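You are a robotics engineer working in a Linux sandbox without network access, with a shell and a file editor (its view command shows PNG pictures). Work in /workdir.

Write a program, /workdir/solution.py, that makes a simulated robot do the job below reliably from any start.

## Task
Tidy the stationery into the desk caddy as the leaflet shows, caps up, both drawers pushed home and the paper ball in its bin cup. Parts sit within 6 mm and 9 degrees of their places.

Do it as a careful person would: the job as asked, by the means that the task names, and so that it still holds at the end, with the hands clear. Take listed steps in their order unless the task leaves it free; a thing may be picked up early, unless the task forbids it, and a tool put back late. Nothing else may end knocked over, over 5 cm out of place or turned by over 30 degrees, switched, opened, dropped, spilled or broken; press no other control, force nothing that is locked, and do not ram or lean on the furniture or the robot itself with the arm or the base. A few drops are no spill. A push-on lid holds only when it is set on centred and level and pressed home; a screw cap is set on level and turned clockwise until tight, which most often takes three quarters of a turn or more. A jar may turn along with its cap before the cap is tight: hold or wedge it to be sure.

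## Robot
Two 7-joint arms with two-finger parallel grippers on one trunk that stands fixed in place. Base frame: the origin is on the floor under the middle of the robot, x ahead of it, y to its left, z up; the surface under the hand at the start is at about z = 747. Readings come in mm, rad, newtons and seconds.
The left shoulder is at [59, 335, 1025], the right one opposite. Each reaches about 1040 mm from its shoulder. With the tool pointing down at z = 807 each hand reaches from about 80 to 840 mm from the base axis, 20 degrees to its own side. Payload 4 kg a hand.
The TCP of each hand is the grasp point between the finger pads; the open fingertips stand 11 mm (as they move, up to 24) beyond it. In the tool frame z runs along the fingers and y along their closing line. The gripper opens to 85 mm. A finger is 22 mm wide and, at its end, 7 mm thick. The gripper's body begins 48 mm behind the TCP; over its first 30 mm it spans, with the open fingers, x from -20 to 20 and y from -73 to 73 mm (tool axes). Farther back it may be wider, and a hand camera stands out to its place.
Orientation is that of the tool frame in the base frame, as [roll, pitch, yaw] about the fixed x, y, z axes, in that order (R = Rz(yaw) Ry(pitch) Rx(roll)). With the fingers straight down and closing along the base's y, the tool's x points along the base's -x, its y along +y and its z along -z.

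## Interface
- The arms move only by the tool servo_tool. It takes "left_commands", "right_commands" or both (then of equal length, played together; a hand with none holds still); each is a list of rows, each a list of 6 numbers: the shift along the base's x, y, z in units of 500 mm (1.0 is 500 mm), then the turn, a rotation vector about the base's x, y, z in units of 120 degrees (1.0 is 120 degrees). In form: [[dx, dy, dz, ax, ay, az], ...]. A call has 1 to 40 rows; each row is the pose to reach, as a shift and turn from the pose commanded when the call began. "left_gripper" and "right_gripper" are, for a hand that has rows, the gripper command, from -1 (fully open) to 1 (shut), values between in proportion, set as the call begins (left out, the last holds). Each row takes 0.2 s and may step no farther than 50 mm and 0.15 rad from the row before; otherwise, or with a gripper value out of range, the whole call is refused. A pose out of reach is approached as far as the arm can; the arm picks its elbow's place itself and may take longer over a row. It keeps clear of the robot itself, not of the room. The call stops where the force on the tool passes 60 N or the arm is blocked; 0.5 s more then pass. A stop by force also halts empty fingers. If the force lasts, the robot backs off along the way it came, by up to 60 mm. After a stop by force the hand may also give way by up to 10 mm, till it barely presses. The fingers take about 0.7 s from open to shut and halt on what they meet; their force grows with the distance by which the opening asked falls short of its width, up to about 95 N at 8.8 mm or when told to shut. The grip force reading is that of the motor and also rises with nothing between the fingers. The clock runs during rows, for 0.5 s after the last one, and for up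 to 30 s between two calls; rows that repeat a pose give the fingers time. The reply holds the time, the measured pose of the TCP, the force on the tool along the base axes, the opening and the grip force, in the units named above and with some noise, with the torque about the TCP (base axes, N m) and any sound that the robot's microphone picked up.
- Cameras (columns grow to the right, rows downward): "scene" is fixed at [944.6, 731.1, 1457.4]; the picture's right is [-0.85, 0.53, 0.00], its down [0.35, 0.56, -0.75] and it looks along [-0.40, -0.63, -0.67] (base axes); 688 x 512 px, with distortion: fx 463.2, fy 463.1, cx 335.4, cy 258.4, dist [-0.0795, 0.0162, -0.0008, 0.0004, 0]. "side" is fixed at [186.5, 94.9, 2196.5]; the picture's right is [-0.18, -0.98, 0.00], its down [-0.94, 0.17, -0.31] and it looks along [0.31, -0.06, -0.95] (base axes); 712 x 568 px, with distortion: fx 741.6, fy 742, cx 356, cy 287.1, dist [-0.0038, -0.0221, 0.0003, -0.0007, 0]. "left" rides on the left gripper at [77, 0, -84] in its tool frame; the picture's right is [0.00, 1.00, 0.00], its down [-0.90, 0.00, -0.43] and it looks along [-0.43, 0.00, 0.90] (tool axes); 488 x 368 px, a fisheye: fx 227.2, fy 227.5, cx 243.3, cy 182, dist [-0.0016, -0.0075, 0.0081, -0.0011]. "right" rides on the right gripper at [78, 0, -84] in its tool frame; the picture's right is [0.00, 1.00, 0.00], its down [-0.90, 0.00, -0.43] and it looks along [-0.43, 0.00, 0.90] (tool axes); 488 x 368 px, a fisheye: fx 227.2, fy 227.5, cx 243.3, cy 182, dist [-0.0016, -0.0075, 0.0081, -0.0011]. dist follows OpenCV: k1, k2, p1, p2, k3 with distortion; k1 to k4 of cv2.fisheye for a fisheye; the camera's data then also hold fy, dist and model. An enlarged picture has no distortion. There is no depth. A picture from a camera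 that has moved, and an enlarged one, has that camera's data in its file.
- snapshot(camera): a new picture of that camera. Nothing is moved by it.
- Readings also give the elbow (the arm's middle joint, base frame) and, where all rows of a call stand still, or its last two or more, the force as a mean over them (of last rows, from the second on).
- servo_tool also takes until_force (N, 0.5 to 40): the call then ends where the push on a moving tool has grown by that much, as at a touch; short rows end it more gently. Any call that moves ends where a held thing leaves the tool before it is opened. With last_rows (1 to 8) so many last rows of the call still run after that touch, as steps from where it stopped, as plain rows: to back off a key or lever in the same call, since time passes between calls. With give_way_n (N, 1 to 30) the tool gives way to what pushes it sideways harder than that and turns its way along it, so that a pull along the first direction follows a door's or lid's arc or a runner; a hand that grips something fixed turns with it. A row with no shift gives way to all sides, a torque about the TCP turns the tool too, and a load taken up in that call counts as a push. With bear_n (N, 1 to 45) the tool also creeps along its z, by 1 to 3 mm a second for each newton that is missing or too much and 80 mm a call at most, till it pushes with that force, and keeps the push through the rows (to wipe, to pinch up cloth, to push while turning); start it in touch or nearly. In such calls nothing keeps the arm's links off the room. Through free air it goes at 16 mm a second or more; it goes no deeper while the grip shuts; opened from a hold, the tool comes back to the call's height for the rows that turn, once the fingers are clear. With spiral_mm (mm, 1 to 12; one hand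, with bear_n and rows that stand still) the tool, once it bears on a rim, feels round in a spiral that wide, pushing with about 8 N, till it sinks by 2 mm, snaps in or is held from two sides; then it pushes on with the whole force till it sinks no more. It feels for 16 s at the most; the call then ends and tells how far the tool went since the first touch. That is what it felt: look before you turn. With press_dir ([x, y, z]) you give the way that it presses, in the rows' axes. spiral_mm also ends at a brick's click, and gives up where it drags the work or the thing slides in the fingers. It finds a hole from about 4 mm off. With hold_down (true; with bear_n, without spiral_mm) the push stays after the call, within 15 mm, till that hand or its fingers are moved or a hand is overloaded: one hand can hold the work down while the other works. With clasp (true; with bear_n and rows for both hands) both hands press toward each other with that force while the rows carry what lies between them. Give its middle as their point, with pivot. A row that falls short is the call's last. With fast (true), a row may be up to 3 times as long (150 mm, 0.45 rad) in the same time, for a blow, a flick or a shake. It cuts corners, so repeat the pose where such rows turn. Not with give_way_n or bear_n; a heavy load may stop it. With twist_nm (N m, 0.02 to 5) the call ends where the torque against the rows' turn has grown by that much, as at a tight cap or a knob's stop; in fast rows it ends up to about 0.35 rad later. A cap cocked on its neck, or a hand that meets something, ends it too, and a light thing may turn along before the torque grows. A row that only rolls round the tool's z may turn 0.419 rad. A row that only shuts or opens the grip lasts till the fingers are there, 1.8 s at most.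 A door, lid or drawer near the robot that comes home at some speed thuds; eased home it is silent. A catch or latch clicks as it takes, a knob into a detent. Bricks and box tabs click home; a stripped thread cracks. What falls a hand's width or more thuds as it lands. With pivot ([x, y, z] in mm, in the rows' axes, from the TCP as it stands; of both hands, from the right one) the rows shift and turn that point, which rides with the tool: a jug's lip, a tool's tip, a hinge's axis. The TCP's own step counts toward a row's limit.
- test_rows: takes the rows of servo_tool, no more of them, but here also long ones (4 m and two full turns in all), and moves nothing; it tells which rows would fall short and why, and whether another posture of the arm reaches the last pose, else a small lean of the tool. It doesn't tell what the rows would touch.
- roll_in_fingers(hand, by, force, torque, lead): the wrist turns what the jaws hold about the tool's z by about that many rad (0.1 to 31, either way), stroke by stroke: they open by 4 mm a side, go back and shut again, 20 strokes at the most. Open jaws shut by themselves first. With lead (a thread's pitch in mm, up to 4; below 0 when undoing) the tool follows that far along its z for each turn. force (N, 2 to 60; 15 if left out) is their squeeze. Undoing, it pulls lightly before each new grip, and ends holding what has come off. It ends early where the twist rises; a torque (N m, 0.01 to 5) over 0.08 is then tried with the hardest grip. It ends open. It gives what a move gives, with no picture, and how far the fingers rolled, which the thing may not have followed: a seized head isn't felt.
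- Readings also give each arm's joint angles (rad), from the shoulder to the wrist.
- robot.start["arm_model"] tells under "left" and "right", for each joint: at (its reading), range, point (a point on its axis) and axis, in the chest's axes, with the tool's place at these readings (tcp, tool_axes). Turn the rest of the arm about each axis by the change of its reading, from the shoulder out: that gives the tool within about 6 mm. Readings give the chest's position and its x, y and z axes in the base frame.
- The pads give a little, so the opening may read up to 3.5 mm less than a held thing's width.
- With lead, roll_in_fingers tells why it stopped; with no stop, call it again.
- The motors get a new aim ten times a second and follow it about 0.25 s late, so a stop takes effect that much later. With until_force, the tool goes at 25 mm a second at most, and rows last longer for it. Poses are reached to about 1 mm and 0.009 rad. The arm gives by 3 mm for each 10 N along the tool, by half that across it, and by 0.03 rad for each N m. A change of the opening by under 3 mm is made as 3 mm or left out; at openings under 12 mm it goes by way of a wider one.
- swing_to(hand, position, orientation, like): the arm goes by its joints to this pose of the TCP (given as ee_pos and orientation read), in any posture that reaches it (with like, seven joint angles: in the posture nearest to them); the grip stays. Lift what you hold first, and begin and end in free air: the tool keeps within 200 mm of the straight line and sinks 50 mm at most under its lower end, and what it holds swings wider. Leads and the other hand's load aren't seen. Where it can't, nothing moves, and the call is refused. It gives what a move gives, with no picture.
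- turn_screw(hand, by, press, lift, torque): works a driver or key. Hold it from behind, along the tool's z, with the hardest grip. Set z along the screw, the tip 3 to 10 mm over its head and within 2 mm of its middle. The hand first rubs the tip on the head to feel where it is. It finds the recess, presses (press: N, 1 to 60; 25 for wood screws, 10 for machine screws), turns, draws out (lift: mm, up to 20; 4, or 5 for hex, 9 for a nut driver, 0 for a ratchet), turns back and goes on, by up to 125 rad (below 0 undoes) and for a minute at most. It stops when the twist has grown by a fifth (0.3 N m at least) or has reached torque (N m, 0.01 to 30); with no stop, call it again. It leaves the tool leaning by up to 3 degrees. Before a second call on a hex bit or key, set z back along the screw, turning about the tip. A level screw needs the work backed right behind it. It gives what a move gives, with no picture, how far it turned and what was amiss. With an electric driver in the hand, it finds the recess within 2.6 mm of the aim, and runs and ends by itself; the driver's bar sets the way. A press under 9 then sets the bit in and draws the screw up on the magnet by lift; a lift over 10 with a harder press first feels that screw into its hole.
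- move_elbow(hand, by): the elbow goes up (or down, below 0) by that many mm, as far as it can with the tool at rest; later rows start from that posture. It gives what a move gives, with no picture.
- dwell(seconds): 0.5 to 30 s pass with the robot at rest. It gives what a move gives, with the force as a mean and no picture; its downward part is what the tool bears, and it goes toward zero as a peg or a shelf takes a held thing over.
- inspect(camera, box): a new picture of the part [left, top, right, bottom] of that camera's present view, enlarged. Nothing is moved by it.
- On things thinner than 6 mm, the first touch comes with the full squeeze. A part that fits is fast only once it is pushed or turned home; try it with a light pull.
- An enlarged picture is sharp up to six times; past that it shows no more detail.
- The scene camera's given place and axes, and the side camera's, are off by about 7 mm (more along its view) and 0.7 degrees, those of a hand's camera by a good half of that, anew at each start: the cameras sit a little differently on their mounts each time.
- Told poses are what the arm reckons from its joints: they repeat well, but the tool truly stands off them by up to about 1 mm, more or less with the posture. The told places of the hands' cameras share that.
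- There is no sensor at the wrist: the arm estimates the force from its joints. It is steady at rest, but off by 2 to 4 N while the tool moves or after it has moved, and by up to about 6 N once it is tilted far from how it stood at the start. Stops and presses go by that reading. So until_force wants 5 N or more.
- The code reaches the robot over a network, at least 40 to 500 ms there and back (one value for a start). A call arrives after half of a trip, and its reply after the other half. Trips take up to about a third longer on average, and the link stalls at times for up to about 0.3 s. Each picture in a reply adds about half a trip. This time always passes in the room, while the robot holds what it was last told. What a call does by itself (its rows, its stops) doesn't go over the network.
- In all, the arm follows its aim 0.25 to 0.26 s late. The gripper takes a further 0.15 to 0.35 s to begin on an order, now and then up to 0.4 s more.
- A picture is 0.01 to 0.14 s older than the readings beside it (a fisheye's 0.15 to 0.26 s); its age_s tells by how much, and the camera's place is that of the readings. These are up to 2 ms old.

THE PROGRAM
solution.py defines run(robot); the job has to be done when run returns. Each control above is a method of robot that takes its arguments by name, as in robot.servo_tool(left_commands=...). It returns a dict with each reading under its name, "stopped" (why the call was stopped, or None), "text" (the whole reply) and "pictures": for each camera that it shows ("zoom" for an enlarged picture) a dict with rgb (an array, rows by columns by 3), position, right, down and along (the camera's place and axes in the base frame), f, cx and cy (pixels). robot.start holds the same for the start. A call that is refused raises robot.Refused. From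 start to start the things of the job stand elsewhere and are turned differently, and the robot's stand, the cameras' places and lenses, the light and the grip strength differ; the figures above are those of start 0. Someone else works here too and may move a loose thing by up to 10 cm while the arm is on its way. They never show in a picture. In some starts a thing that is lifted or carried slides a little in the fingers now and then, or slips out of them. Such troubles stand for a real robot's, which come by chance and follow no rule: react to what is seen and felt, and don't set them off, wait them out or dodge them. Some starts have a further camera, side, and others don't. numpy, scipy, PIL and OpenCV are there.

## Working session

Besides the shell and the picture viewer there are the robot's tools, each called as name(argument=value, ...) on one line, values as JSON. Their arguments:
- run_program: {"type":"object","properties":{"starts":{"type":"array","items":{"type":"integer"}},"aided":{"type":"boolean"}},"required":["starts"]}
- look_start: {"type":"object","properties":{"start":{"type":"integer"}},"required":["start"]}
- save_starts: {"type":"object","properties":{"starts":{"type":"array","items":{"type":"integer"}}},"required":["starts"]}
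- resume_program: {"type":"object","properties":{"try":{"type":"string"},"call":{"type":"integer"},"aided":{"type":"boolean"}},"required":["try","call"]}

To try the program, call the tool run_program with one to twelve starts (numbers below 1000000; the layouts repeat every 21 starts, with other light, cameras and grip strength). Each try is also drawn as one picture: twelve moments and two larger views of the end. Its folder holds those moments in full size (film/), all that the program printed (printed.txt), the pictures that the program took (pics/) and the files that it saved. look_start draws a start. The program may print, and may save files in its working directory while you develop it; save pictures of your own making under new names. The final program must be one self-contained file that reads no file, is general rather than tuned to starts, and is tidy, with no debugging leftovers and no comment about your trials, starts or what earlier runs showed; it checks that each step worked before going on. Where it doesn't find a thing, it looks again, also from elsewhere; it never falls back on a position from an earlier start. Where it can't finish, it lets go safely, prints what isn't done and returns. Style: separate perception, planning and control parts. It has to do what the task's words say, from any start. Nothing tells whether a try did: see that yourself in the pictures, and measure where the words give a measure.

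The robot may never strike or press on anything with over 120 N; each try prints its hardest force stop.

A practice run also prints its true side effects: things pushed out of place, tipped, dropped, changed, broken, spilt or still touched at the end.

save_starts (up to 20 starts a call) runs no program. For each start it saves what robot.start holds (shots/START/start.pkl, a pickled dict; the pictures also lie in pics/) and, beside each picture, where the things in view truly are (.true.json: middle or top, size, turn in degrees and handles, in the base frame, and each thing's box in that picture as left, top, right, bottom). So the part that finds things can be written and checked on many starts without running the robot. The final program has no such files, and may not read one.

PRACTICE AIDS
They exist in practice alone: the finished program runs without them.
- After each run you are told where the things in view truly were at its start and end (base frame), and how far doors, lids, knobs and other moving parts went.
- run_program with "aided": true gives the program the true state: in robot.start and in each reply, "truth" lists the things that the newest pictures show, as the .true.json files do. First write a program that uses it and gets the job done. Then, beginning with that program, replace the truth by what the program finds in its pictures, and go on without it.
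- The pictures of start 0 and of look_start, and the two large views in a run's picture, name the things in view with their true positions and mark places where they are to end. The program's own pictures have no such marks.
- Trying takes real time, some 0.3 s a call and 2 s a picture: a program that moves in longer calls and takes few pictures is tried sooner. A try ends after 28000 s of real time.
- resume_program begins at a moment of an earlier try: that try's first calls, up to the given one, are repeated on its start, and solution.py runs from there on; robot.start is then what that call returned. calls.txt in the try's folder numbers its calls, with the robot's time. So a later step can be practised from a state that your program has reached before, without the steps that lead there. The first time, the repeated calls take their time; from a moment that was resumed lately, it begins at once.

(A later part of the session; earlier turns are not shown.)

View /workdir/my/a.png

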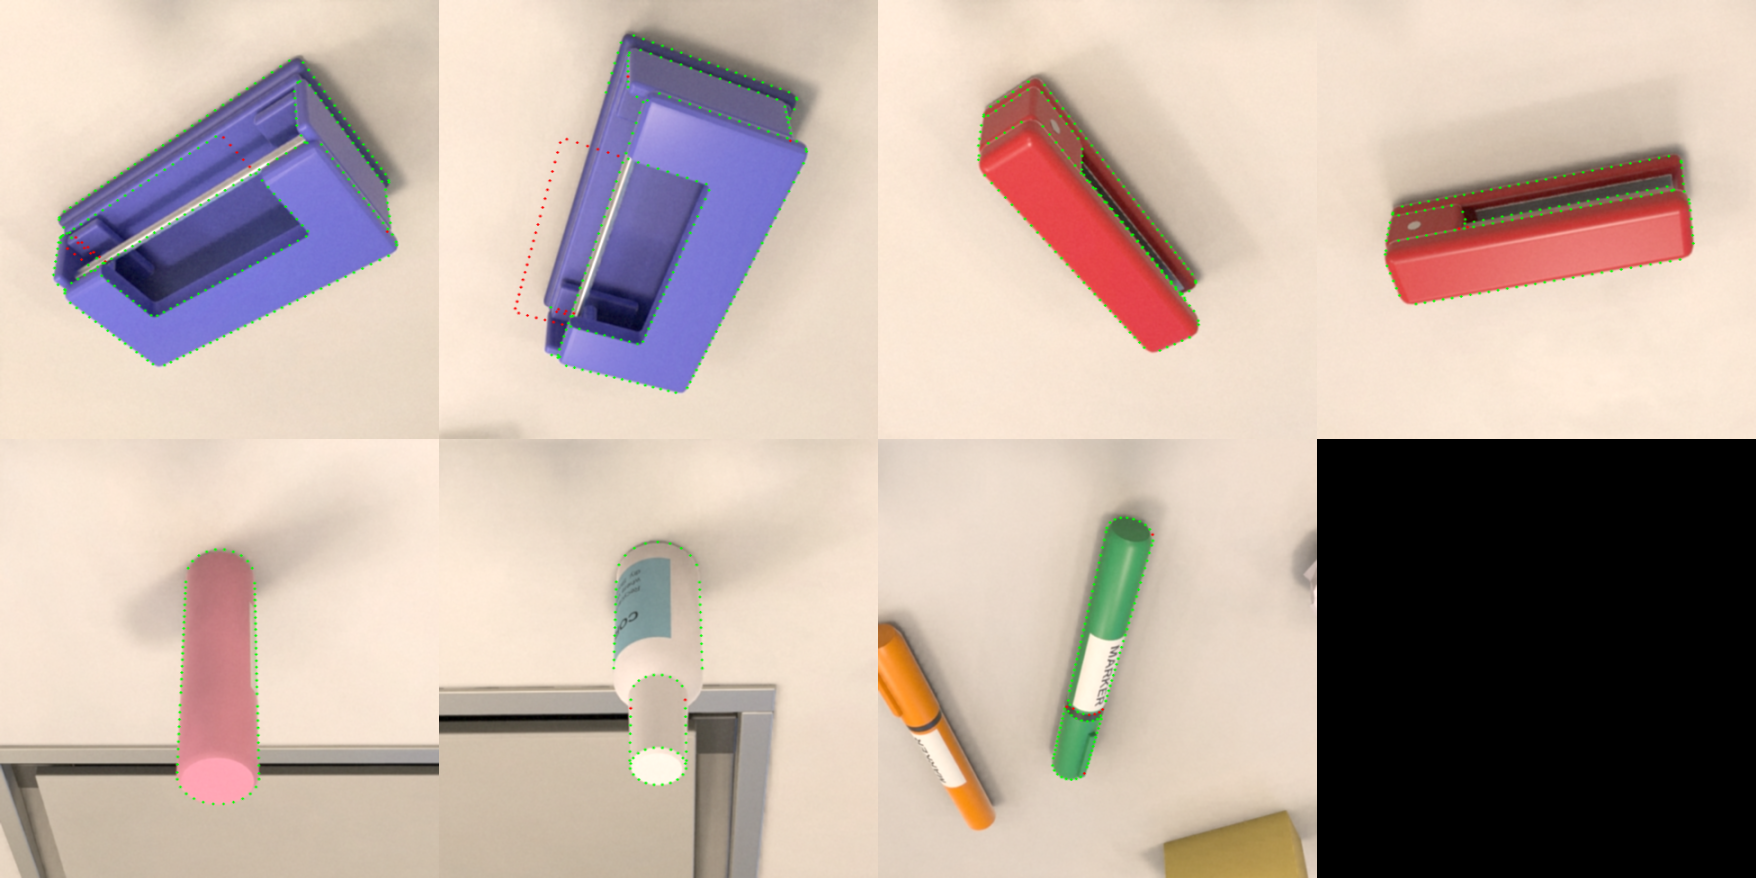

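View /workdir/my/b.png

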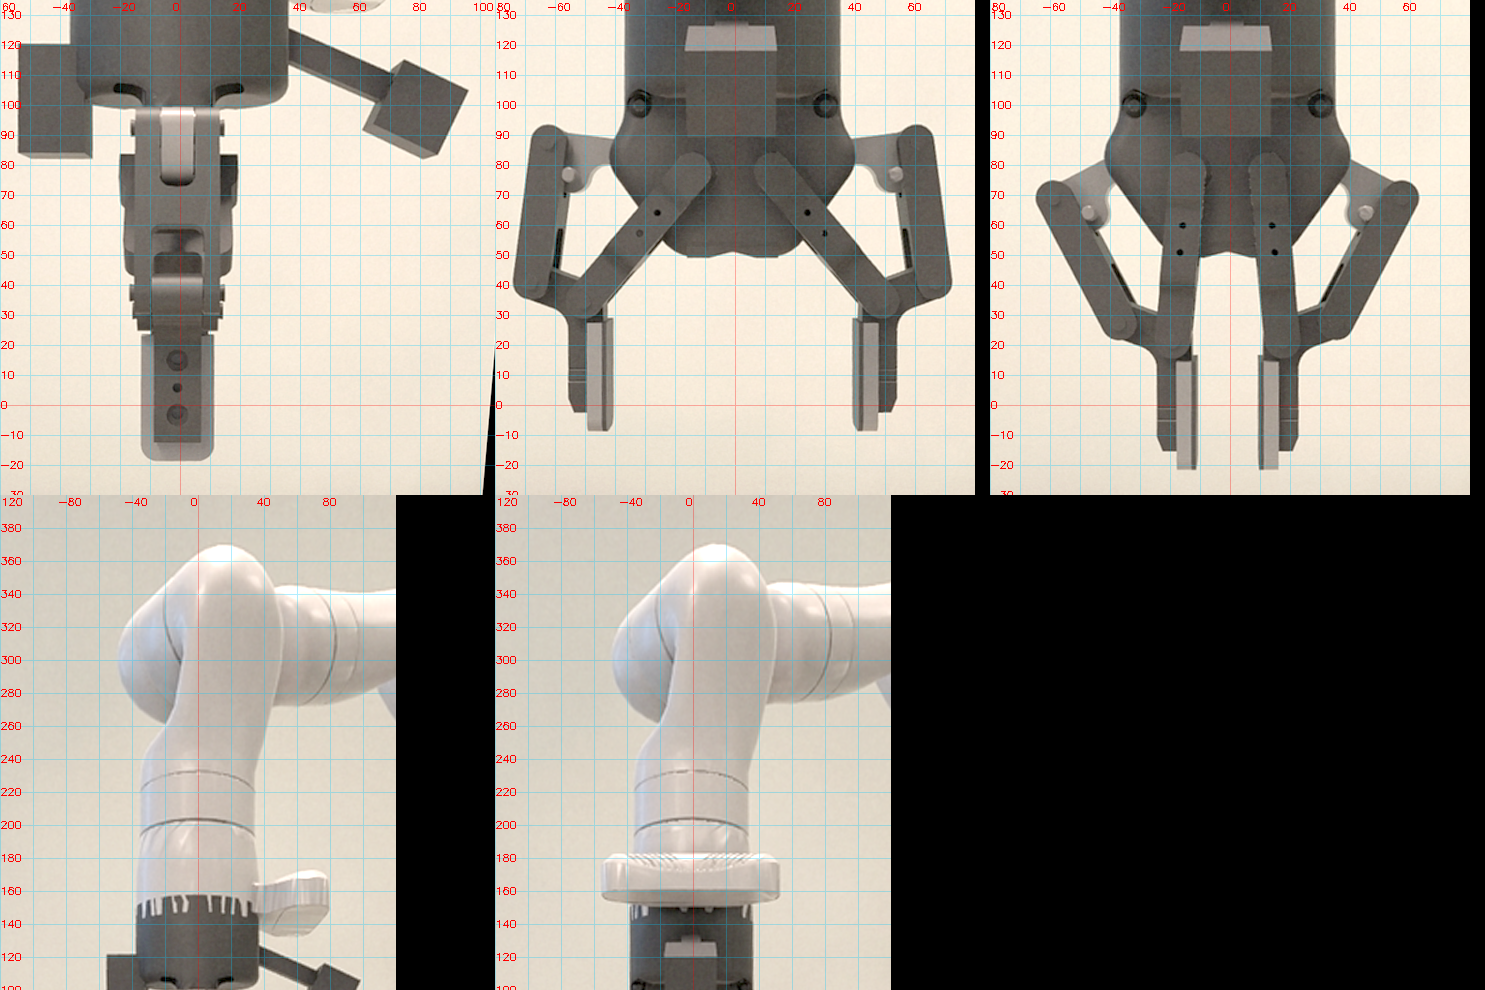

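```bash
cd /workdir && ls -la . src dev my runs && wc -l src/* dev/*
```

```text
.:
total 52
drwxr-xr-x  9 agent agent  4096 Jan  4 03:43 .
drwxr-xr-x 22 root  root   4096 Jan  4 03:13 ..
drwxr-xr-x  2 agent agent  4096 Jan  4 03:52 dev
drwxr-xr-x  2 agent agent  4096 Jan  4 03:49 my
drwxr-xr-x  2 agent agent  4096 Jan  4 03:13 pics
drwxr-xr-x 19 agent agent  4096 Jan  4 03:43 runs
drwxr-xr-x 42 agent agent  4096 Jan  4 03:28 shots
-rw-r--r--  1 agent agent 12283 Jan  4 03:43 solution.py
drwxr-xr-x  2 agent agent  4096 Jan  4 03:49 src
drwxr-xr-x  3 agent agent  4096 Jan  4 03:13 start0

dev:
total 44
drwxr-xr-x 2 agent agent 4096 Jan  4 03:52 .
drwxr-xr-x 9 agent agent 4096 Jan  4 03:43 ..
-rw-r--r-- 1 agent agent 2783 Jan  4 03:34 base.py
-rw-r--r-- 1 agent agent 2978 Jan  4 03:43 kit.py
-rw-r--r-- 1 agent agent 2828 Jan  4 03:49 lib.py
-rw-r--r-- 1 agent agent 2828 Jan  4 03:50 m_caddy.py
-rw-r--r-- 1 agent agent 4003 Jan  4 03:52 m_parts.py
-rw-r--r-- 1 agent agent 1228 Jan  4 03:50 m_rect.py
-rw-r--r-- 1 agent agent 1391 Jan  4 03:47 rect.py
-rw-r--r-- 1 agent agent  898 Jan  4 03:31 sheet.py
-rw-r--r-- 1 agent agent  761 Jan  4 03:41 tr.py

my:
total 11840
drwxr-xr-x 2 agent agent    4096 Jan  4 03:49 .
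drwxr-xr-x 9 agent agent    4096 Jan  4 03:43 ..
-rw-r--r-- 1 agent agent 1311224 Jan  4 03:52 a.png
-rw-r--r-- 1 agent agent 1485912 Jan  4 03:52 b.png
-rw-r--r-- 1 agent agent 1823371 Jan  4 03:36 c.png
-rw-r--r-- 1 agent agent    2064 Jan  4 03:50 cal7.pkl
-rw-r--r-- 1 agent agent 3148564 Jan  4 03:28 scenes0.png
-rw-r--r-- 1 agent agent 3310577 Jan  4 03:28 scenes1.png
-rw-r--r-- 1 agent agent 1018674 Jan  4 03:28 scenes2.png

runs:
total 76
drwxr-xr-x 19 agent agent 4096 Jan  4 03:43 .
drwxr-xr-x  9 agent agent 4096 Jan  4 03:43 ..
drwxr-xr-x  3 agent agent 4096 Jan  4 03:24 002_start1
drwxr-xr-x  4 agent agent 4096 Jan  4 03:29 004_start1
drwxr-xr-x  4 agent agent 4096 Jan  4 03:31 005_start1
drwxr-xr-x  4 agent agent 4096 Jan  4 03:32 006_start0
drwxr-xr-x  4 agent agent 4096 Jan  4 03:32 006_start10
drwxr-xr-x  4 agent agent 4096 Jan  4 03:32 006_start11
drwxr-xr-x  4 agent agent 4096 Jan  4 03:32 006_start12
drwxr-xr-x  4 agent agent 4096 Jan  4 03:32 006_start2
drwxr-xr-x  4 agent agent 4096 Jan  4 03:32 006_start3
drwxr-xr-x  4 agent agent 4096 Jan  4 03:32 006_start4
drwxr-xr-x  4 agent agent 4096 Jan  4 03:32 006_start5
drwxr-xr-x  4 agent agent 4096 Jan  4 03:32 006_start6
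drwxr-xr-x  4 agent agent 4096 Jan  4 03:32 006_start7
drwxr-xr-x  4 agent agent 4096 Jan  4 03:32 006_start8
drwxr-xr-x  4 agent agent 4096 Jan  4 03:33 006_start9
drwxr-xr-x  4 agent agent 4096 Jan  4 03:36 007_start7
drwxr-xr-x  4 agent agent 4096 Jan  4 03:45 008_start7

src:
total 48
drwxr-xr-x 2 agent agent  4096 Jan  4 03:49 .
drwxr-xr-x 9 agent agent  4096 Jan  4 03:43 ..
-rw-r--r-- 1 agent agent   230 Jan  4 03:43 00_head.py
-rw-r--r-- 1 agent agent  4815 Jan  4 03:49 10_geometry.py
-rw-r--r-- 1 agent agent  4535 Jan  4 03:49 20_shape.py
-rw-r--r-- 1 agent agent 10227 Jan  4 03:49 30_fit.py
-rw-r--r-- 1 agent agent  5220 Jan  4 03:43 40_arm.py
    8 src/00_head.py
  114 src/10_geometry.py
   86 src/20_shape.py
  196 src/30_fit.py
   90 src/40_arm.py
   58 dev/base.py
   43 dev/kit.py
   50 dev/lib.py
   36 dev/m_caddy.py
   59 dev/m_parts.py
   15 dev/m_rect.py
   22 dev/rect.py
   16 dev/sheet.py
   12 dev/tr.py
  805 total
```

```bash
cd /workdir && cat src/00_head.py src/10_geometry.py src/20_shape.py
```

```text
"""Tidies the stationery into the desk caddy as its leaflet shows."""
import itertools
from dataclasses import dataclass, field

import cv2
import numpy as np
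from scipy import ndimage
from scipy.spatial.transform import Rotation
# ======================================================================================
# Geometry
# ======================================================================================

EX, EY, EZ = np.eye(3)


def unit(v):
    v = np.asarray(v, float)
    return v / np.maximum(np.linalg.norm(v, axis=-1, keepdims=True), 1e-12)


def turn(axis, angle):
    """Rotation matrices about a unit axis, one for each angle."""
    k = np.array([[0, -axis[2], axis[1]], [axis[2], 0, -axis[0]], [-axis[1], axis[0], 0]], float)
    angle = np.asarray(angle, float)[..., None, None]
    return np.eye(3) + np.sin(angle) * k + (1 - np.cos(angle)) * (k @ k)


def frame(rotation=None, position=(0, 0, 0)):
    """4 x 4 poses from rotations and positions."""
    rotation = np.eye(3) if rotation is None else np.asarray(rotation, float)
    position = np.asarray(position, float)
    pose = np.zeros(np.broadcast_shapes(rotation.shape[:-2], position.shape[:-1]) + (4, 4))
    pose[..., :3, :3], pose[..., :3, 3], pose[..., 3, 3] = rotation, position, 1
    return pose


def inverse(pose):
    back = np.swapaxes(pose[..., :3, :3], -1, -2)
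    return frame(back, -(back @ pose[..., :3, 3, None])[..., 0])


def apply(pose, points):
    """Points (n, 3) carried by poses (..., 4, 4)."""
    return np.asarray(points, float) @ np.swapaxes(pose[..., :3, :3], -1, -2) + pose[..., None, :3, 3]


def shifted(pose, shift):
    out = np.array(pose, float)
    out[..., :3, 3] += shift
    return out


def nudged(pose, step):
    """The pose shifted by step[:3] and turned about its own origin by the rotation vector step[3:]."""
    return frame(Rotation.from_rotvec(step[3:]).as_matrix() @ pose[:3, :3], pose[:3, 3] + step[:3])


def step_between(start, end):
    """The step that `nudged` needs to take one pose to another."""
    spin = Rotation.from_matrix(end[:3, :3] @ start[:3, :3].T).as_rotvec()
    return np.r_[end[:3, 3] - start[:3, 3], spin]


def gap(start, end):
    """Distance (mm) and angle (degrees) between two poses."""
    step = step_between(start, end)
    return np.linalg.norm(step[:3]), np.degrees(np.linalg.norm(step[3:]))


def wrapped(angle):
    return (angle + np.pi) % (2 * np.pi) - np.pi


class Solids:
    """Boxes and upright cylinders, each in a frame of its own."""

    def __init__(self, poses=(), halves=(), rounds=()):
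        self.poses = np.reshape(poses, (-1, 4, 4))
        self.halves = np.reshape(halves, (-1, 3))
        self.rounds = np.array(rounds, bool)

    def __add__(self, other):
        return Solids(np.r_[self.poses, other.poses], np.r_[self.halves, other.halves],
                      np.r_[self.rounds, other.rounds])

    def placed(self, pose, scale=1.0, grow=0.0):
        own = frame(self.poses[:, :3, :3], self.poses[:, :3, 3] * scale)
        return Solids(pose @ own, np.maximum(self.halves * scale + grow, 0.01), self.rounds)

    def hides(self, points, eye):
        """Which points have a solid between themselves and the eye."""
        back = inverse(self.poses)
        start = apply(back, points)
        way = apply(back, eye[None]) - start + 1e-9
        half = self.halves[:, None]
        ends = (-half - start) / way, (half - start) / way
        enter, leave = np.minimum(*ends), np.maximum(*ends)
        a = np.sum(way[..., :2] ** 2, -1)
        b = np.sum(way[..., :2] * start[..., :2], -1)
        square = b * b - a * (np.sum(start[..., :2] ** 2, -1) - half[..., 0] ** 2)
        root = np.sign(square) * np.sqrt(np.abs(square))
        round_ = self.rounds[:, None]
        enter = np.maximum(enter.max(-1), np.where(round_, (-b - root) / a, 0))
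        leave = np.minimum(leave.min(-1), np.where(round_, (-b + root) / a, 1))
        return (np.maximum(enter, 0) < np.minimum(leave, 1)).any(0)

    def distance(self, points, reach=70.0):
        """How far points (..., 3) lie outside the nearest solid; anything past `reach` counts as that."""
        flat = np.reshape(points, (-1, 3))
        nearest = np.full(len(flat), reach)
        x, y, z = np.ascontiguousarray(flat.T)
        for pose, half, round_ in zip(self.poses, self.halves, self.rounds):
            middle, extent = pose[:3, 3], np.abs(pose[:3, :3]) @ half + reach
            near = np.flatnonzero((np.abs(x - middle[0]) < extent[0]) & (np.abs(y - middle[1]) < extent[1])
                                  & (np.abs(z - middle[2]) < extent[2]))
            local = (flat[near] - middle) @ pose[:3, :3]
            out = np.abs(local) - half
            if round_:
                out[:, 0], out[:, 1] = np.hypot(local[:, 0], local[:, 1]) - half[0], -np.inf
            signed = np.sqrt(np.sum(np.maximum(out, 0) ** 2, -1)) + np.minimum(out.max(-1), 0)
            nearest[near] = np.minimum(nearest[near], signed)
        return nearest.reshape(np.shape(points)[:-1])
class Shape:
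    """A thing as solids, with points along its edges and coloured patches on its faces.

    An edge point holds its place, the edge's direction, the normals of the two faces that meet
    there and the radius that rounds it. The outline of a round thing has no face normals.
    """

    def __init__(self, spacing=3.0):
        self.spacing = spacing
        self.solids = Solids()
        self.edges = np.zeros((0, 13))
        self.patches = np.zeros((0, 6))
        self.colours = np.zeros(0, str)

    def _edge(self, points, along, first, second, radius):
        columns = np.broadcast_arrays(points, along, first, second)
        self.edges = np.r_[self.edges, np.c_[np.hstack(columns), np.full(len(points), radius)]]

    def _spread(self, length, spacing=None):
        count = max(2, int(round(length / (spacing or self.spacing))))
        return (np.arange(count)[:, None] + 0.5) / count

    def _patch(self, points, normals, colour):
        if colour:
            self.patches = np.r_[self.patches, np.hstack(np.broadcast_arrays(points, normals))]
            self.colours = np.r_[self.colours, [colour] * len(points)]

    def line(self, start, end, first, second, radius=0.0):
        way = np.subtract(end, start)
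        self._edge(start + self._spread(np.linalg.norm(way)) * way, unit(way), first, second, radius)

    def ring(self, centre, radius, face, side, fillet=0.0):
        """A circle round the z axis between a flat face (+1 up, -1 down, 0 none) and a wall (+1 outer, -1 inner)."""
        angle = 2 * np.pi * self._spread(max(2 * np.pi * radius, 20 * self.spacing))
        out = np.cos(angle) * EX + np.sin(angle) * EY
        self._edge(np.array(centre) + radius * out, np.cross(EZ, out),
                   face * EZ if face else side * out, side * out if side else face * EZ, fillet)

    def rim(self, low, high, face, side=-1):
        """A rectangle on the face with that normal, round an opening (side -1) or a raised field (side +1)."""
        low, high = np.array(low, float), np.array(high, float)
        u, v = np.flatnonzero(face == 0)
        for along, across in ((u, v), (v, u)):
            for sign, level in ((-1, low), (1, high)):
                start, end = low.copy(), high.copy()
                start[across] = end[across] = level[across]
                self.line(start, end, face, side * sign * np.eye(3)[across])

    def field(self, low, high, face, colour):
        """Coloured patches over a rectangle."""
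        size = np.subtract(high, low)
        steps = [self._spread(length, 2.5 * self.spacing)[:, 0] if length else [0] for length in size]
        self._patch(low + np.array(list(itertools.product(*steps))) * size, face, colour)

    def sleeve(self, centre, radius, bottom, top, colour):
        """Coloured patches round a cylinder."""
        angle = 2 * np.pi * self._spread(2 * np.pi * radius, 2 * self.spacing)
        out = np.cos(angle) * EX + np.sin(angle) * EY
        for z in bottom + self._spread(top - bottom, 2.5 * self.spacing)[:, 0] * (top - bottom):
            self._patch(np.r_[centre, z] + radius * out, out, colour)

    def solid(self, low, high, round_=False):
        self.solids += Solids(frame(None, np.add(low, high) / 2), np.subtract(high, low) / 2, [round_])

    def box(self, low, high, colour=None, fillet=0.0):
        self.solid(low, high)
        inner = np.array([np.add(low, fillet), np.subtract(high, fillet)], float)
        for along in range(3):
            u, v = (along + 1) % 3, (along + 2) % 3
            for a, b in itertools.product((0, 1), repeat=2):
                ends = inner.copy()
                ends[:, u], ends[:, v] = inner[a, u], inner[b, v]
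                self.line(*ends, (2 * a - 1) * np.eye(3)[u], (2 * b - 1) * np.eye(3)[v], fillet)
            for a, level in enumerate((low, high)):
                face = inner.copy()
                face[:, along] = level[along]
                self.field(*face, (2 * a - 1) * np.eye(3)[along], colour)

    def cylinder(self, radius, bottom, top, colour=None, fillet=0.0, centre=(0, 0), ends=(-1, 1)):
        self.solid(np.r_[np.subtract(centre, radius), bottom], np.r_[np.add(centre, radius), top], True)
        axis = np.r_[centre, bottom + fillet], np.r_[centre, top - fillet]
        self.line(*axis, 0 * EX, 0 * EX, radius)
        self.line(*axis[::-1], 0 * EX, 0 * EX, radius)
        for face in ends:
            self.ring(axis[face > 0], radius - fillet, face, 1, fillet)
        self.sleeve(centre, radius, bottom, top, colour)
```

```bash
cd /workdir && cat src/30_fit.py src/40_arm.py
```

```text
class Unknown:
    """A pose and size that fits may change. `doubt` is how far: shift (3), turn (3) and scale; 0 holds."""

    def __init__(self, pose=None, scale=1.0):
        self.pose = np.eye(4) if pose is None else np.array(pose)
        self.scale = scale


class View:
    """An enlarged picture of a hand camera. The mount's error and the arm's correct its told pose."""

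    def __init__(self, picture, tool, mount, balls):
        self.image = cv2.GaussianBlur(picture["rgb"].astype(np.float32), (0, 0), 0.7)
        self.size = np.array(self.image.shape[1::-1])
        self.focal, self.centre = picture["f"], np.array([picture["cx"], picture["cy"]])
        axes = Rotation.from_matrix(np.array([picture[k] for k in ("right", "down", "along")]).T).as_matrix()
        self.told = frame(axes, picture["position"])
        self.tool, self.mount, self.balls = tool, mount, balls
        self.error = Unknown()
        grey = self.image.mean(-1)
        self.grain = max(0.15, 1.5 * np.median(np.abs(grey[:, 2:] - grey[:, :-2])))

    @property
    def pose(self):
        axes = self.tool[:3, :3]
        pose = frame(axes @ self.mount.pose[:3, :3] @ axes.T @ self.told[:3, :3],
                     self.told[:3, 3] + axes @ self.mount.pose[:3, 3])
        return frame(self.error.pose[:3, :3] @ pose[:3, :3], pose[:3, 3] + self.error.pose[:3, 3])

    def project(self, points):
        """Pixels and depths of points (..., 3)."""
        pose = self.pose
        local = (points - pose[:3, 3]) @ pose[:3, :3]
        depth = np.maximum(local[..., 2], 1e-3)
        return self.centre + self.focal * local[..., :2] / depth[..., None], depth

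    def inside(self, pixels, border=3):
        return np.all((pixels > border) & (pixels < self.size - 1 - border), -1)

    def sample(self, pixels, image=None):
        """The image's values at pixels (n, m, 2)."""
        return cv2.remap(self.image if image is None else image, pixels.astype(np.float32), None,
                         cv2.INTER_LINEAR, borderMode=cv2.BORDER_REPLICATE)

    def shows(self, points, solids):
        """Which points lie in the picture with neither the robot nor one of the solids before them."""
        eye = self.pose[:3, 3]
        seen = self.inside(self.project(points)[0])
        seen[seen] = ~balls_hide(self.balls, points[seen], eye)
        seen[seen] = ~solids.hides(points[seen], eye)
        return seen


def balls_hide(balls, points, eye):
    """Which points have one of the balls (x, y, z, radius) between themselves and the eye."""
    balls = balls[np.linalg.norm(balls[:, :3] - eye, axis=1) > balls[:, 3] + 12]
    way, centres = points - eye, balls[:, :3] - eye
    length = np.linalg.norm(way, axis=1, keepdims=True)
    ahead = way / length @ centres.T
    at = np.clip(ahead, 0, length)
    return (np.sum(centres ** 2, 1) - 2 * at * ahead + at ** 2 < (balls[:, 3] + 1.5) ** 2).any(1)


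def outline(thing, eye):
    """The points of a thing's edges that face the eye, in its own frame, with their directions and weights."""
    edges = thing.shape.edges
    points, along, first, second, radius = edges[:, :3], edges[:, 3:6], edges[:, 6:9], edges[:, 9:12], edges[:, 12]
    sight = unit(apply(inverse(thing.pose), [eye]) / thing.scale - points)
    a, b = np.sum(first * sight, 1, keepdims=True), np.sum(second * sight, 1, keepdims=True)
    all_round = ~first.any(1)
    crease = (a * b > 0)[:, 0]
    out = unit(np.where(crease[:, None], first + second, np.abs(b) * first + np.abs(a) * second))
    out[all_round] = unit(np.cross(along, sight))[all_round]
    weight = np.where(crease, np.clip(1 - radius / 1.2, 0, 1), 1.0)
    weight *= all_round | (np.maximum(a, b)[:, 0] > 0.12)
    weight *= np.abs(np.sum(along * sight, 1)) < 0.96
    return points + radius[:, None] * out, along, weight


class Match:
    """The picture's edges found beside a thing's edge points in one view, up to `reach` pixels off."""

    PEAKS = 3

    def __init__(self, thing, view, others, reach):
        self.thing, self.view = thing, view
        eye = view.pose[:3, 3]
        points, along, weight = outline(thing, eye)
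        world = apply(thing.pose, points * thing.scale)
        lifted = world + 0.8 * unit(eye - world)
        keep = weight > 0
        keep[keep] = view.shows(lifted[keep], others + thing.shape.solids.placed(thing.pose, thing.scale, -1.0))
        self.index = np.flatnonzero(keep)
        self.points, self.weight = points[keep], weight[keep]
        self.pixels, depth = view.project(world[keep])
        self.fineness = view.focal / depth
        tangent = unit(view.project(world[keep] + along[keep] @ thing.pose[:3, :3].T)[0] - self.pixels)
        self.normal = tangent[:, ::-1] * [1, -1]
        self.offsets, self.strength = np.zeros((2, len(depth), self.PEAKS))
        if len(depth):
            self._search(tangent, int(np.ceil(reach)) + 2)

    def _search(self, tangent, reach):
        line = self.pixels[:, None] + np.arange(-reach - 1, reach + 2)[:, None] * self.normal[:, None]
        profile = sum(self.view.sample(line + side * tangent[:, None]) for side in (-3, -1, 1, 3)) / 4
        slope = np.sqrt(np.mean((profile[:, 2:] - profile[:, :-2]) ** 2, -1))
        before, here, after = slope[:, :-2], slope[:, 1:-1], slope[:, 2:]
        height = np.where((here > before) & (here >= after), here - 0.5 * ndimage.minimum_filter1d(slope, 9)[:, 1:-1], 0)
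        place = np.arange(1 - reach, reach) + 0.5 * (after - before) / np.maximum(2 * here - before - after, 1e-6)
        level = height ** 2 / (height ** 2 + (2.5 * self.view.grain + 1) ** 2)
        level *= (height / np.maximum(height.max(1, keepdims=True), 1e-6)) ** 0.3
        best = np.argsort(-level * np.exp(-0.7 * (place / reach).clip(-1, 1) ** 2), 1)[:, :self.PEAKS]
        self.strength = np.take_along_axis(level, best, 1)
        self.offsets = np.take_along_axis(place, best, 1) * (self.strength > 0)

    def pull(self, width):
        """World points, how far in pixels each should move along its normal, and with what weight."""
        world = apply(self.thing.pose, self.points * self.thing.scale)
        moved = np.sum((self.view.project(world)[0] - self.pixels) * self.normal, 1)
        miss = self.offsets - moved[:, None]
        belief = self.strength * np.exp(-0.5 * (miss / width) ** 2)
        total = belief.sum(1)
        return world, np.sum(belief * miss, 1) / (total + 1e-9), self.weight * total / (total + 0.25)

    def gradient(self, world):
        """How many pixels a point moves along its normal for each millimetre along the base's axes."""
        pose = self.view.pose
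        local = (world - pose[:3, 3]) @ pose[:3, :3]
        inward = -np.sum(self.normal * local[:, :2], 1) / local[:, 2]
        return np.c_[self.normal, inward] @ pose[:3, :3].T * (self.view.focal / local[:, 2:])

    def support(self):
        """The weight of the edge points that lie on an edge of the picture, and of all of them."""
        width = np.maximum(1.0, 0.45 * self.fineness)[:, None]
        near = self.strength * np.exp(-0.5 * (self.offsets / width) ** 2)
        return np.sum(self.weight * near.max(1, initial=0)), self.weight.sum()


def fit(things, views, doubts, others=Solids(), reaches=(4, 2, 1, 0.5)):
    """Moves the unknowns in `doubts` until the things' edges lie on those in the views.

    `doubts` maps each unknown to a matrix whose columns are its likely changes (shift, turn, scale).
    Edges are sought within each of `reaches` (mm) in turn. Returns the share of each thing's edges found.
    """
    columns, count = {}, 0
    for unknown, doubt in doubts.items():
        columns[unknown] = slice(count, count + doubt.shape[1])
        count += doubt.shape[1]
    change = np.zeros(count)

    def matches(reach):
        for thing, view in itertools.product(things, views):
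            blockers = sum((t.solids(1.0) for t in things if t is not thing), others)
            fineness = view.focal / max(view.project(thing.pose[:3, 3])[1], 60)
            width = max(0.7, 0.5 * reach * fineness)
            yield Match(thing, view, blockers, min(2.5 * width, 60)), width

    for reach in reaches:
        found = [(match, width) for match, width in matches(reach) if len(match.points) > 3]
        for _ in range(4):
            normal, target = np.eye(count), -change
            for match, width in found:
                world, miss, weight = match.pull(width)
                rows = np.zeros((len(world), count))
                for unknown, block in _effects(match, world):
                    if unknown in doubts:
                        rows[:, columns[unknown]] = block @ doubts[unknown]
                weight = weight / (0.5 + width ** 2 + (0.4 * match.fineness) ** 2)
                normal += rows.T @ (rows * weight[:, None])
                target = target + rows.T @ (weight * miss)
            step = np.linalg.solve(normal, target)
            change += step
            for unknown, doubt in doubts.items():
                move = doubt @ step[columns[unknown]]
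                unknown.pose, unknown.scale = nudged(unknown.pose, move[:6]), unknown.scale * (1 + move[6])
    support = {thing: np.array([0.0, 3.0]) for thing in things}
    for match, _ in matches(1.0):
        support[match.thing] += match.support()
    return [support[thing][0] / support[thing][1] for thing in things]


def _effects(match, world):
    """How each unknown of a match moves its edge points in the picture."""
    gradient, view = match.gradient(world), match.view
    lever = world - match.thing.pose[:3, 3]
    yield match.thing, np.c_[gradient, np.cross(lever, gradient), np.sum(lever * gradient, 1)]
    spin, none = np.cross(world - view.pose[:3, 3], gradient), np.zeros(len(world))
    yield view.error, -np.c_[gradient, spin, none]
    yield view.mount, -np.c_[gradient @ view.tool[:3, :3], spin @ view.tool[:3, :3], none]


def doubt(shift=0.0, tilt=0.0, scale=0.0, axes=np.eye(3)):
    """Likely changes of an unknown: mm along and degrees about the given axes, and a share of its size."""
    matrix = np.zeros((7, 7))
    matrix[:3, :3], matrix[3:6, 3:6], matrix[6, 6] = axes * shift, axes * np.radians(tilt), scale
    return matrix[:, matrix.any(0)]
class Arm:
    """Kinematics of one arm: a ball-jointed shoulder and wrist with an elbow between them."""

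    SWIVELS = np.radians([-40, -20, 0, 20, 40, 60])    # of the elbow, outward from straight up

    def __init__(self, side, start):
        model = start["arm_model"][side]
        chest = frame(np.array(start["chest axes"]).T, start["chest position"])
        self.side = side
        self.outward = 1 if side == "left" else -1
        self.low, self.high = np.array(model["range"]).T
        self.points = apply(chest, model["point"])
        self.axes = unit(np.array(model["axis"]) @ chest[:3, :3].T)
        tool_axes = Rotation.from_matrix(np.array(model["tool_axes"]).T).as_matrix()
        self.tool = chest @ frame(tool_axes, model["tcp"])
        self.tool, self.points, self.axes = self.forward(-np.array(model["at"]))
        self.signs = np.sign(self.axes[:, 1] + self.axes[:, 2])
        self.shoulder = self.points[1]
        self.upper, self.fore = np.diff(self.points[[1, 3, 5], 2])
        self.hand = self.tool[2, 3] - self.points[5, 2]

    def forward(self, joints):
        """Tool pose, and a point and the direction of each joint's axis, for joints (..., 7)."""
        joints = np.asarray(joints, float)
        rotation = np.broadcast_to(np.eye(3), joints.shape[:-1] + (3, 3))
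        origin = np.zeros(joints.shape[:-1] + (3,))
        points, axes = [], []
        for i, (point, axis) in enumerate(zip(self.points, self.axes)):
            points.append(origin + rotation @ point)
            axes.append(rotation @ axis)
            rotation = rotation @ turn(axis, joints[..., i])
            origin = points[-1] - rotation @ point
        return frame(rotation, origin) @ self.tool, np.stack(points, -2), np.stack(axes, -2)

    def wrist(self, tools):
        return tools[..., :3, 3] - self.hand * tools[..., :3, 2]

    def postures(self, tools):
        """Nearly exact joint angles (n, postures, 7) for tool poses (n, 4, 4), and what each costs."""
        line = self.wrist(tools) - self.shoulder
        span = np.linalg.norm(line, axis=-1)
        along = line / span[:, None]
        up = unit(EZ - along * along[:, 2:])
        out = np.cross(up, along) * self.outward
        ahead = np.minimum((span ** 2 + self.upper ** 2 - self.fore ** 2) / (2 * span), self.upper - 1e-3)
        radius = np.sqrt(self.upper ** 2 - ahead ** 2)
        swivel = self.SWIVELS[:, None]
        elbow = (along * ahead[:, None])[:, None] + radius[:, None, None] * (
            up[:, None] * np.cos(swivel) + out[:, None] * np.sin(swivel))
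        upper, fore = unit(elbow), unit(line[:, None] - elbow)
        hinge = unit(np.cross(upper, fore))
        bend = np.arccos(np.clip(np.sum(upper * fore, -1), -1, 1))
        shoulder = np.stack([np.cross(hinge, upper), hinge, upper], -1)
        wrist = np.stack([np.cross(hinge, fore), hinge, fore], -2) @ (tools[:, None, :3, :3] @ self.tool[:3, :3].T)
        joints = np.concatenate([
            np.concatenate([self._ball(shoulder, a), bend[..., None], self._ball(wrist, b)], -1)
            for a in (1, -1) for b in (1, -1)], 1) * self.signs
        cost = self.strain(joints) + np.tile(0.6 * (self.SWIVELS - 0.2) ** 2, 4)
        cost[span > self.upper + self.fore - 6] = np.inf
        return joints, cost

    @staticmethod
    def _ball(rotation, sign):
        """The z, y, z angles of a ball joint."""
        return np.stack([np.arctan2(sign * rotation[..., 1, 2], sign * rotation[..., 0, 2]),
                         sign * np.arccos(np.clip(rotation[..., 2, 2], -1, 1)),
                         np.arctan2(sign * rotation[..., 2, 1], -sign * rotation[..., 2, 0])], -1)

    def strain(self, joints):
        """How awkward postures are: near a limit, stretched, with a straight wrist or a twisted shoulder."""
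        room = np.minimum(joints - self.low, self.high - joints)
        cost = np.sum(4 * np.clip(0.5 - room, 0, None) ** 2, -1)
        cost += 8 * np.clip(0.35 - np.abs(joints[..., 5]), 0, None) ** 2
        cost += 4 * np.clip(0.75 - joints[..., 3], 0, None) ** 2
        cost += 0.3 * np.sum(np.clip(np.abs(joints[..., [0, 2]]) - 1.5, 0, None) ** 2, -1)
        return np.where(room.min(-1) > 0.14, cost, np.inf)

    def solve(self, tools, joints, rounds=6):
        """Joint angles near `joints` that reach `tools` exactly, and whether they do within the limits."""
        joints = np.array(joints, float)
        for _ in range(rounds):
            now, points, axes = self.forward(joints)
            spin = Rotation.from_matrix((tools[..., :3, :3] @ np.swapaxes(now[..., :3, :3], -1, -2)).reshape(-1, 3, 3))
            miss = np.concatenate([(tools[..., :3, 3] - now[..., :3, 3]) / 300,
                                   spin.as_rotvec().reshape(joints.shape[:-1] + (3,))], -1)
            slope = np.concatenate([np.cross(axes, now[..., None, :3, 3] - points) / 300, axes], -1)
            normal = np.swapaxes(slope, -1, -2) @ slope + 1e-4 * np.eye(6)
            joints += np.clip((slope @ np.linalg.solve(normal, miss[..., None]))[..., 0], -0.4, 0.4)
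        room = np.minimum(joints - self.low, self.high - joints).min(-1)
        return joints, (np.abs(miss).max(-1) < 0.003) & (room > 0.06)
```

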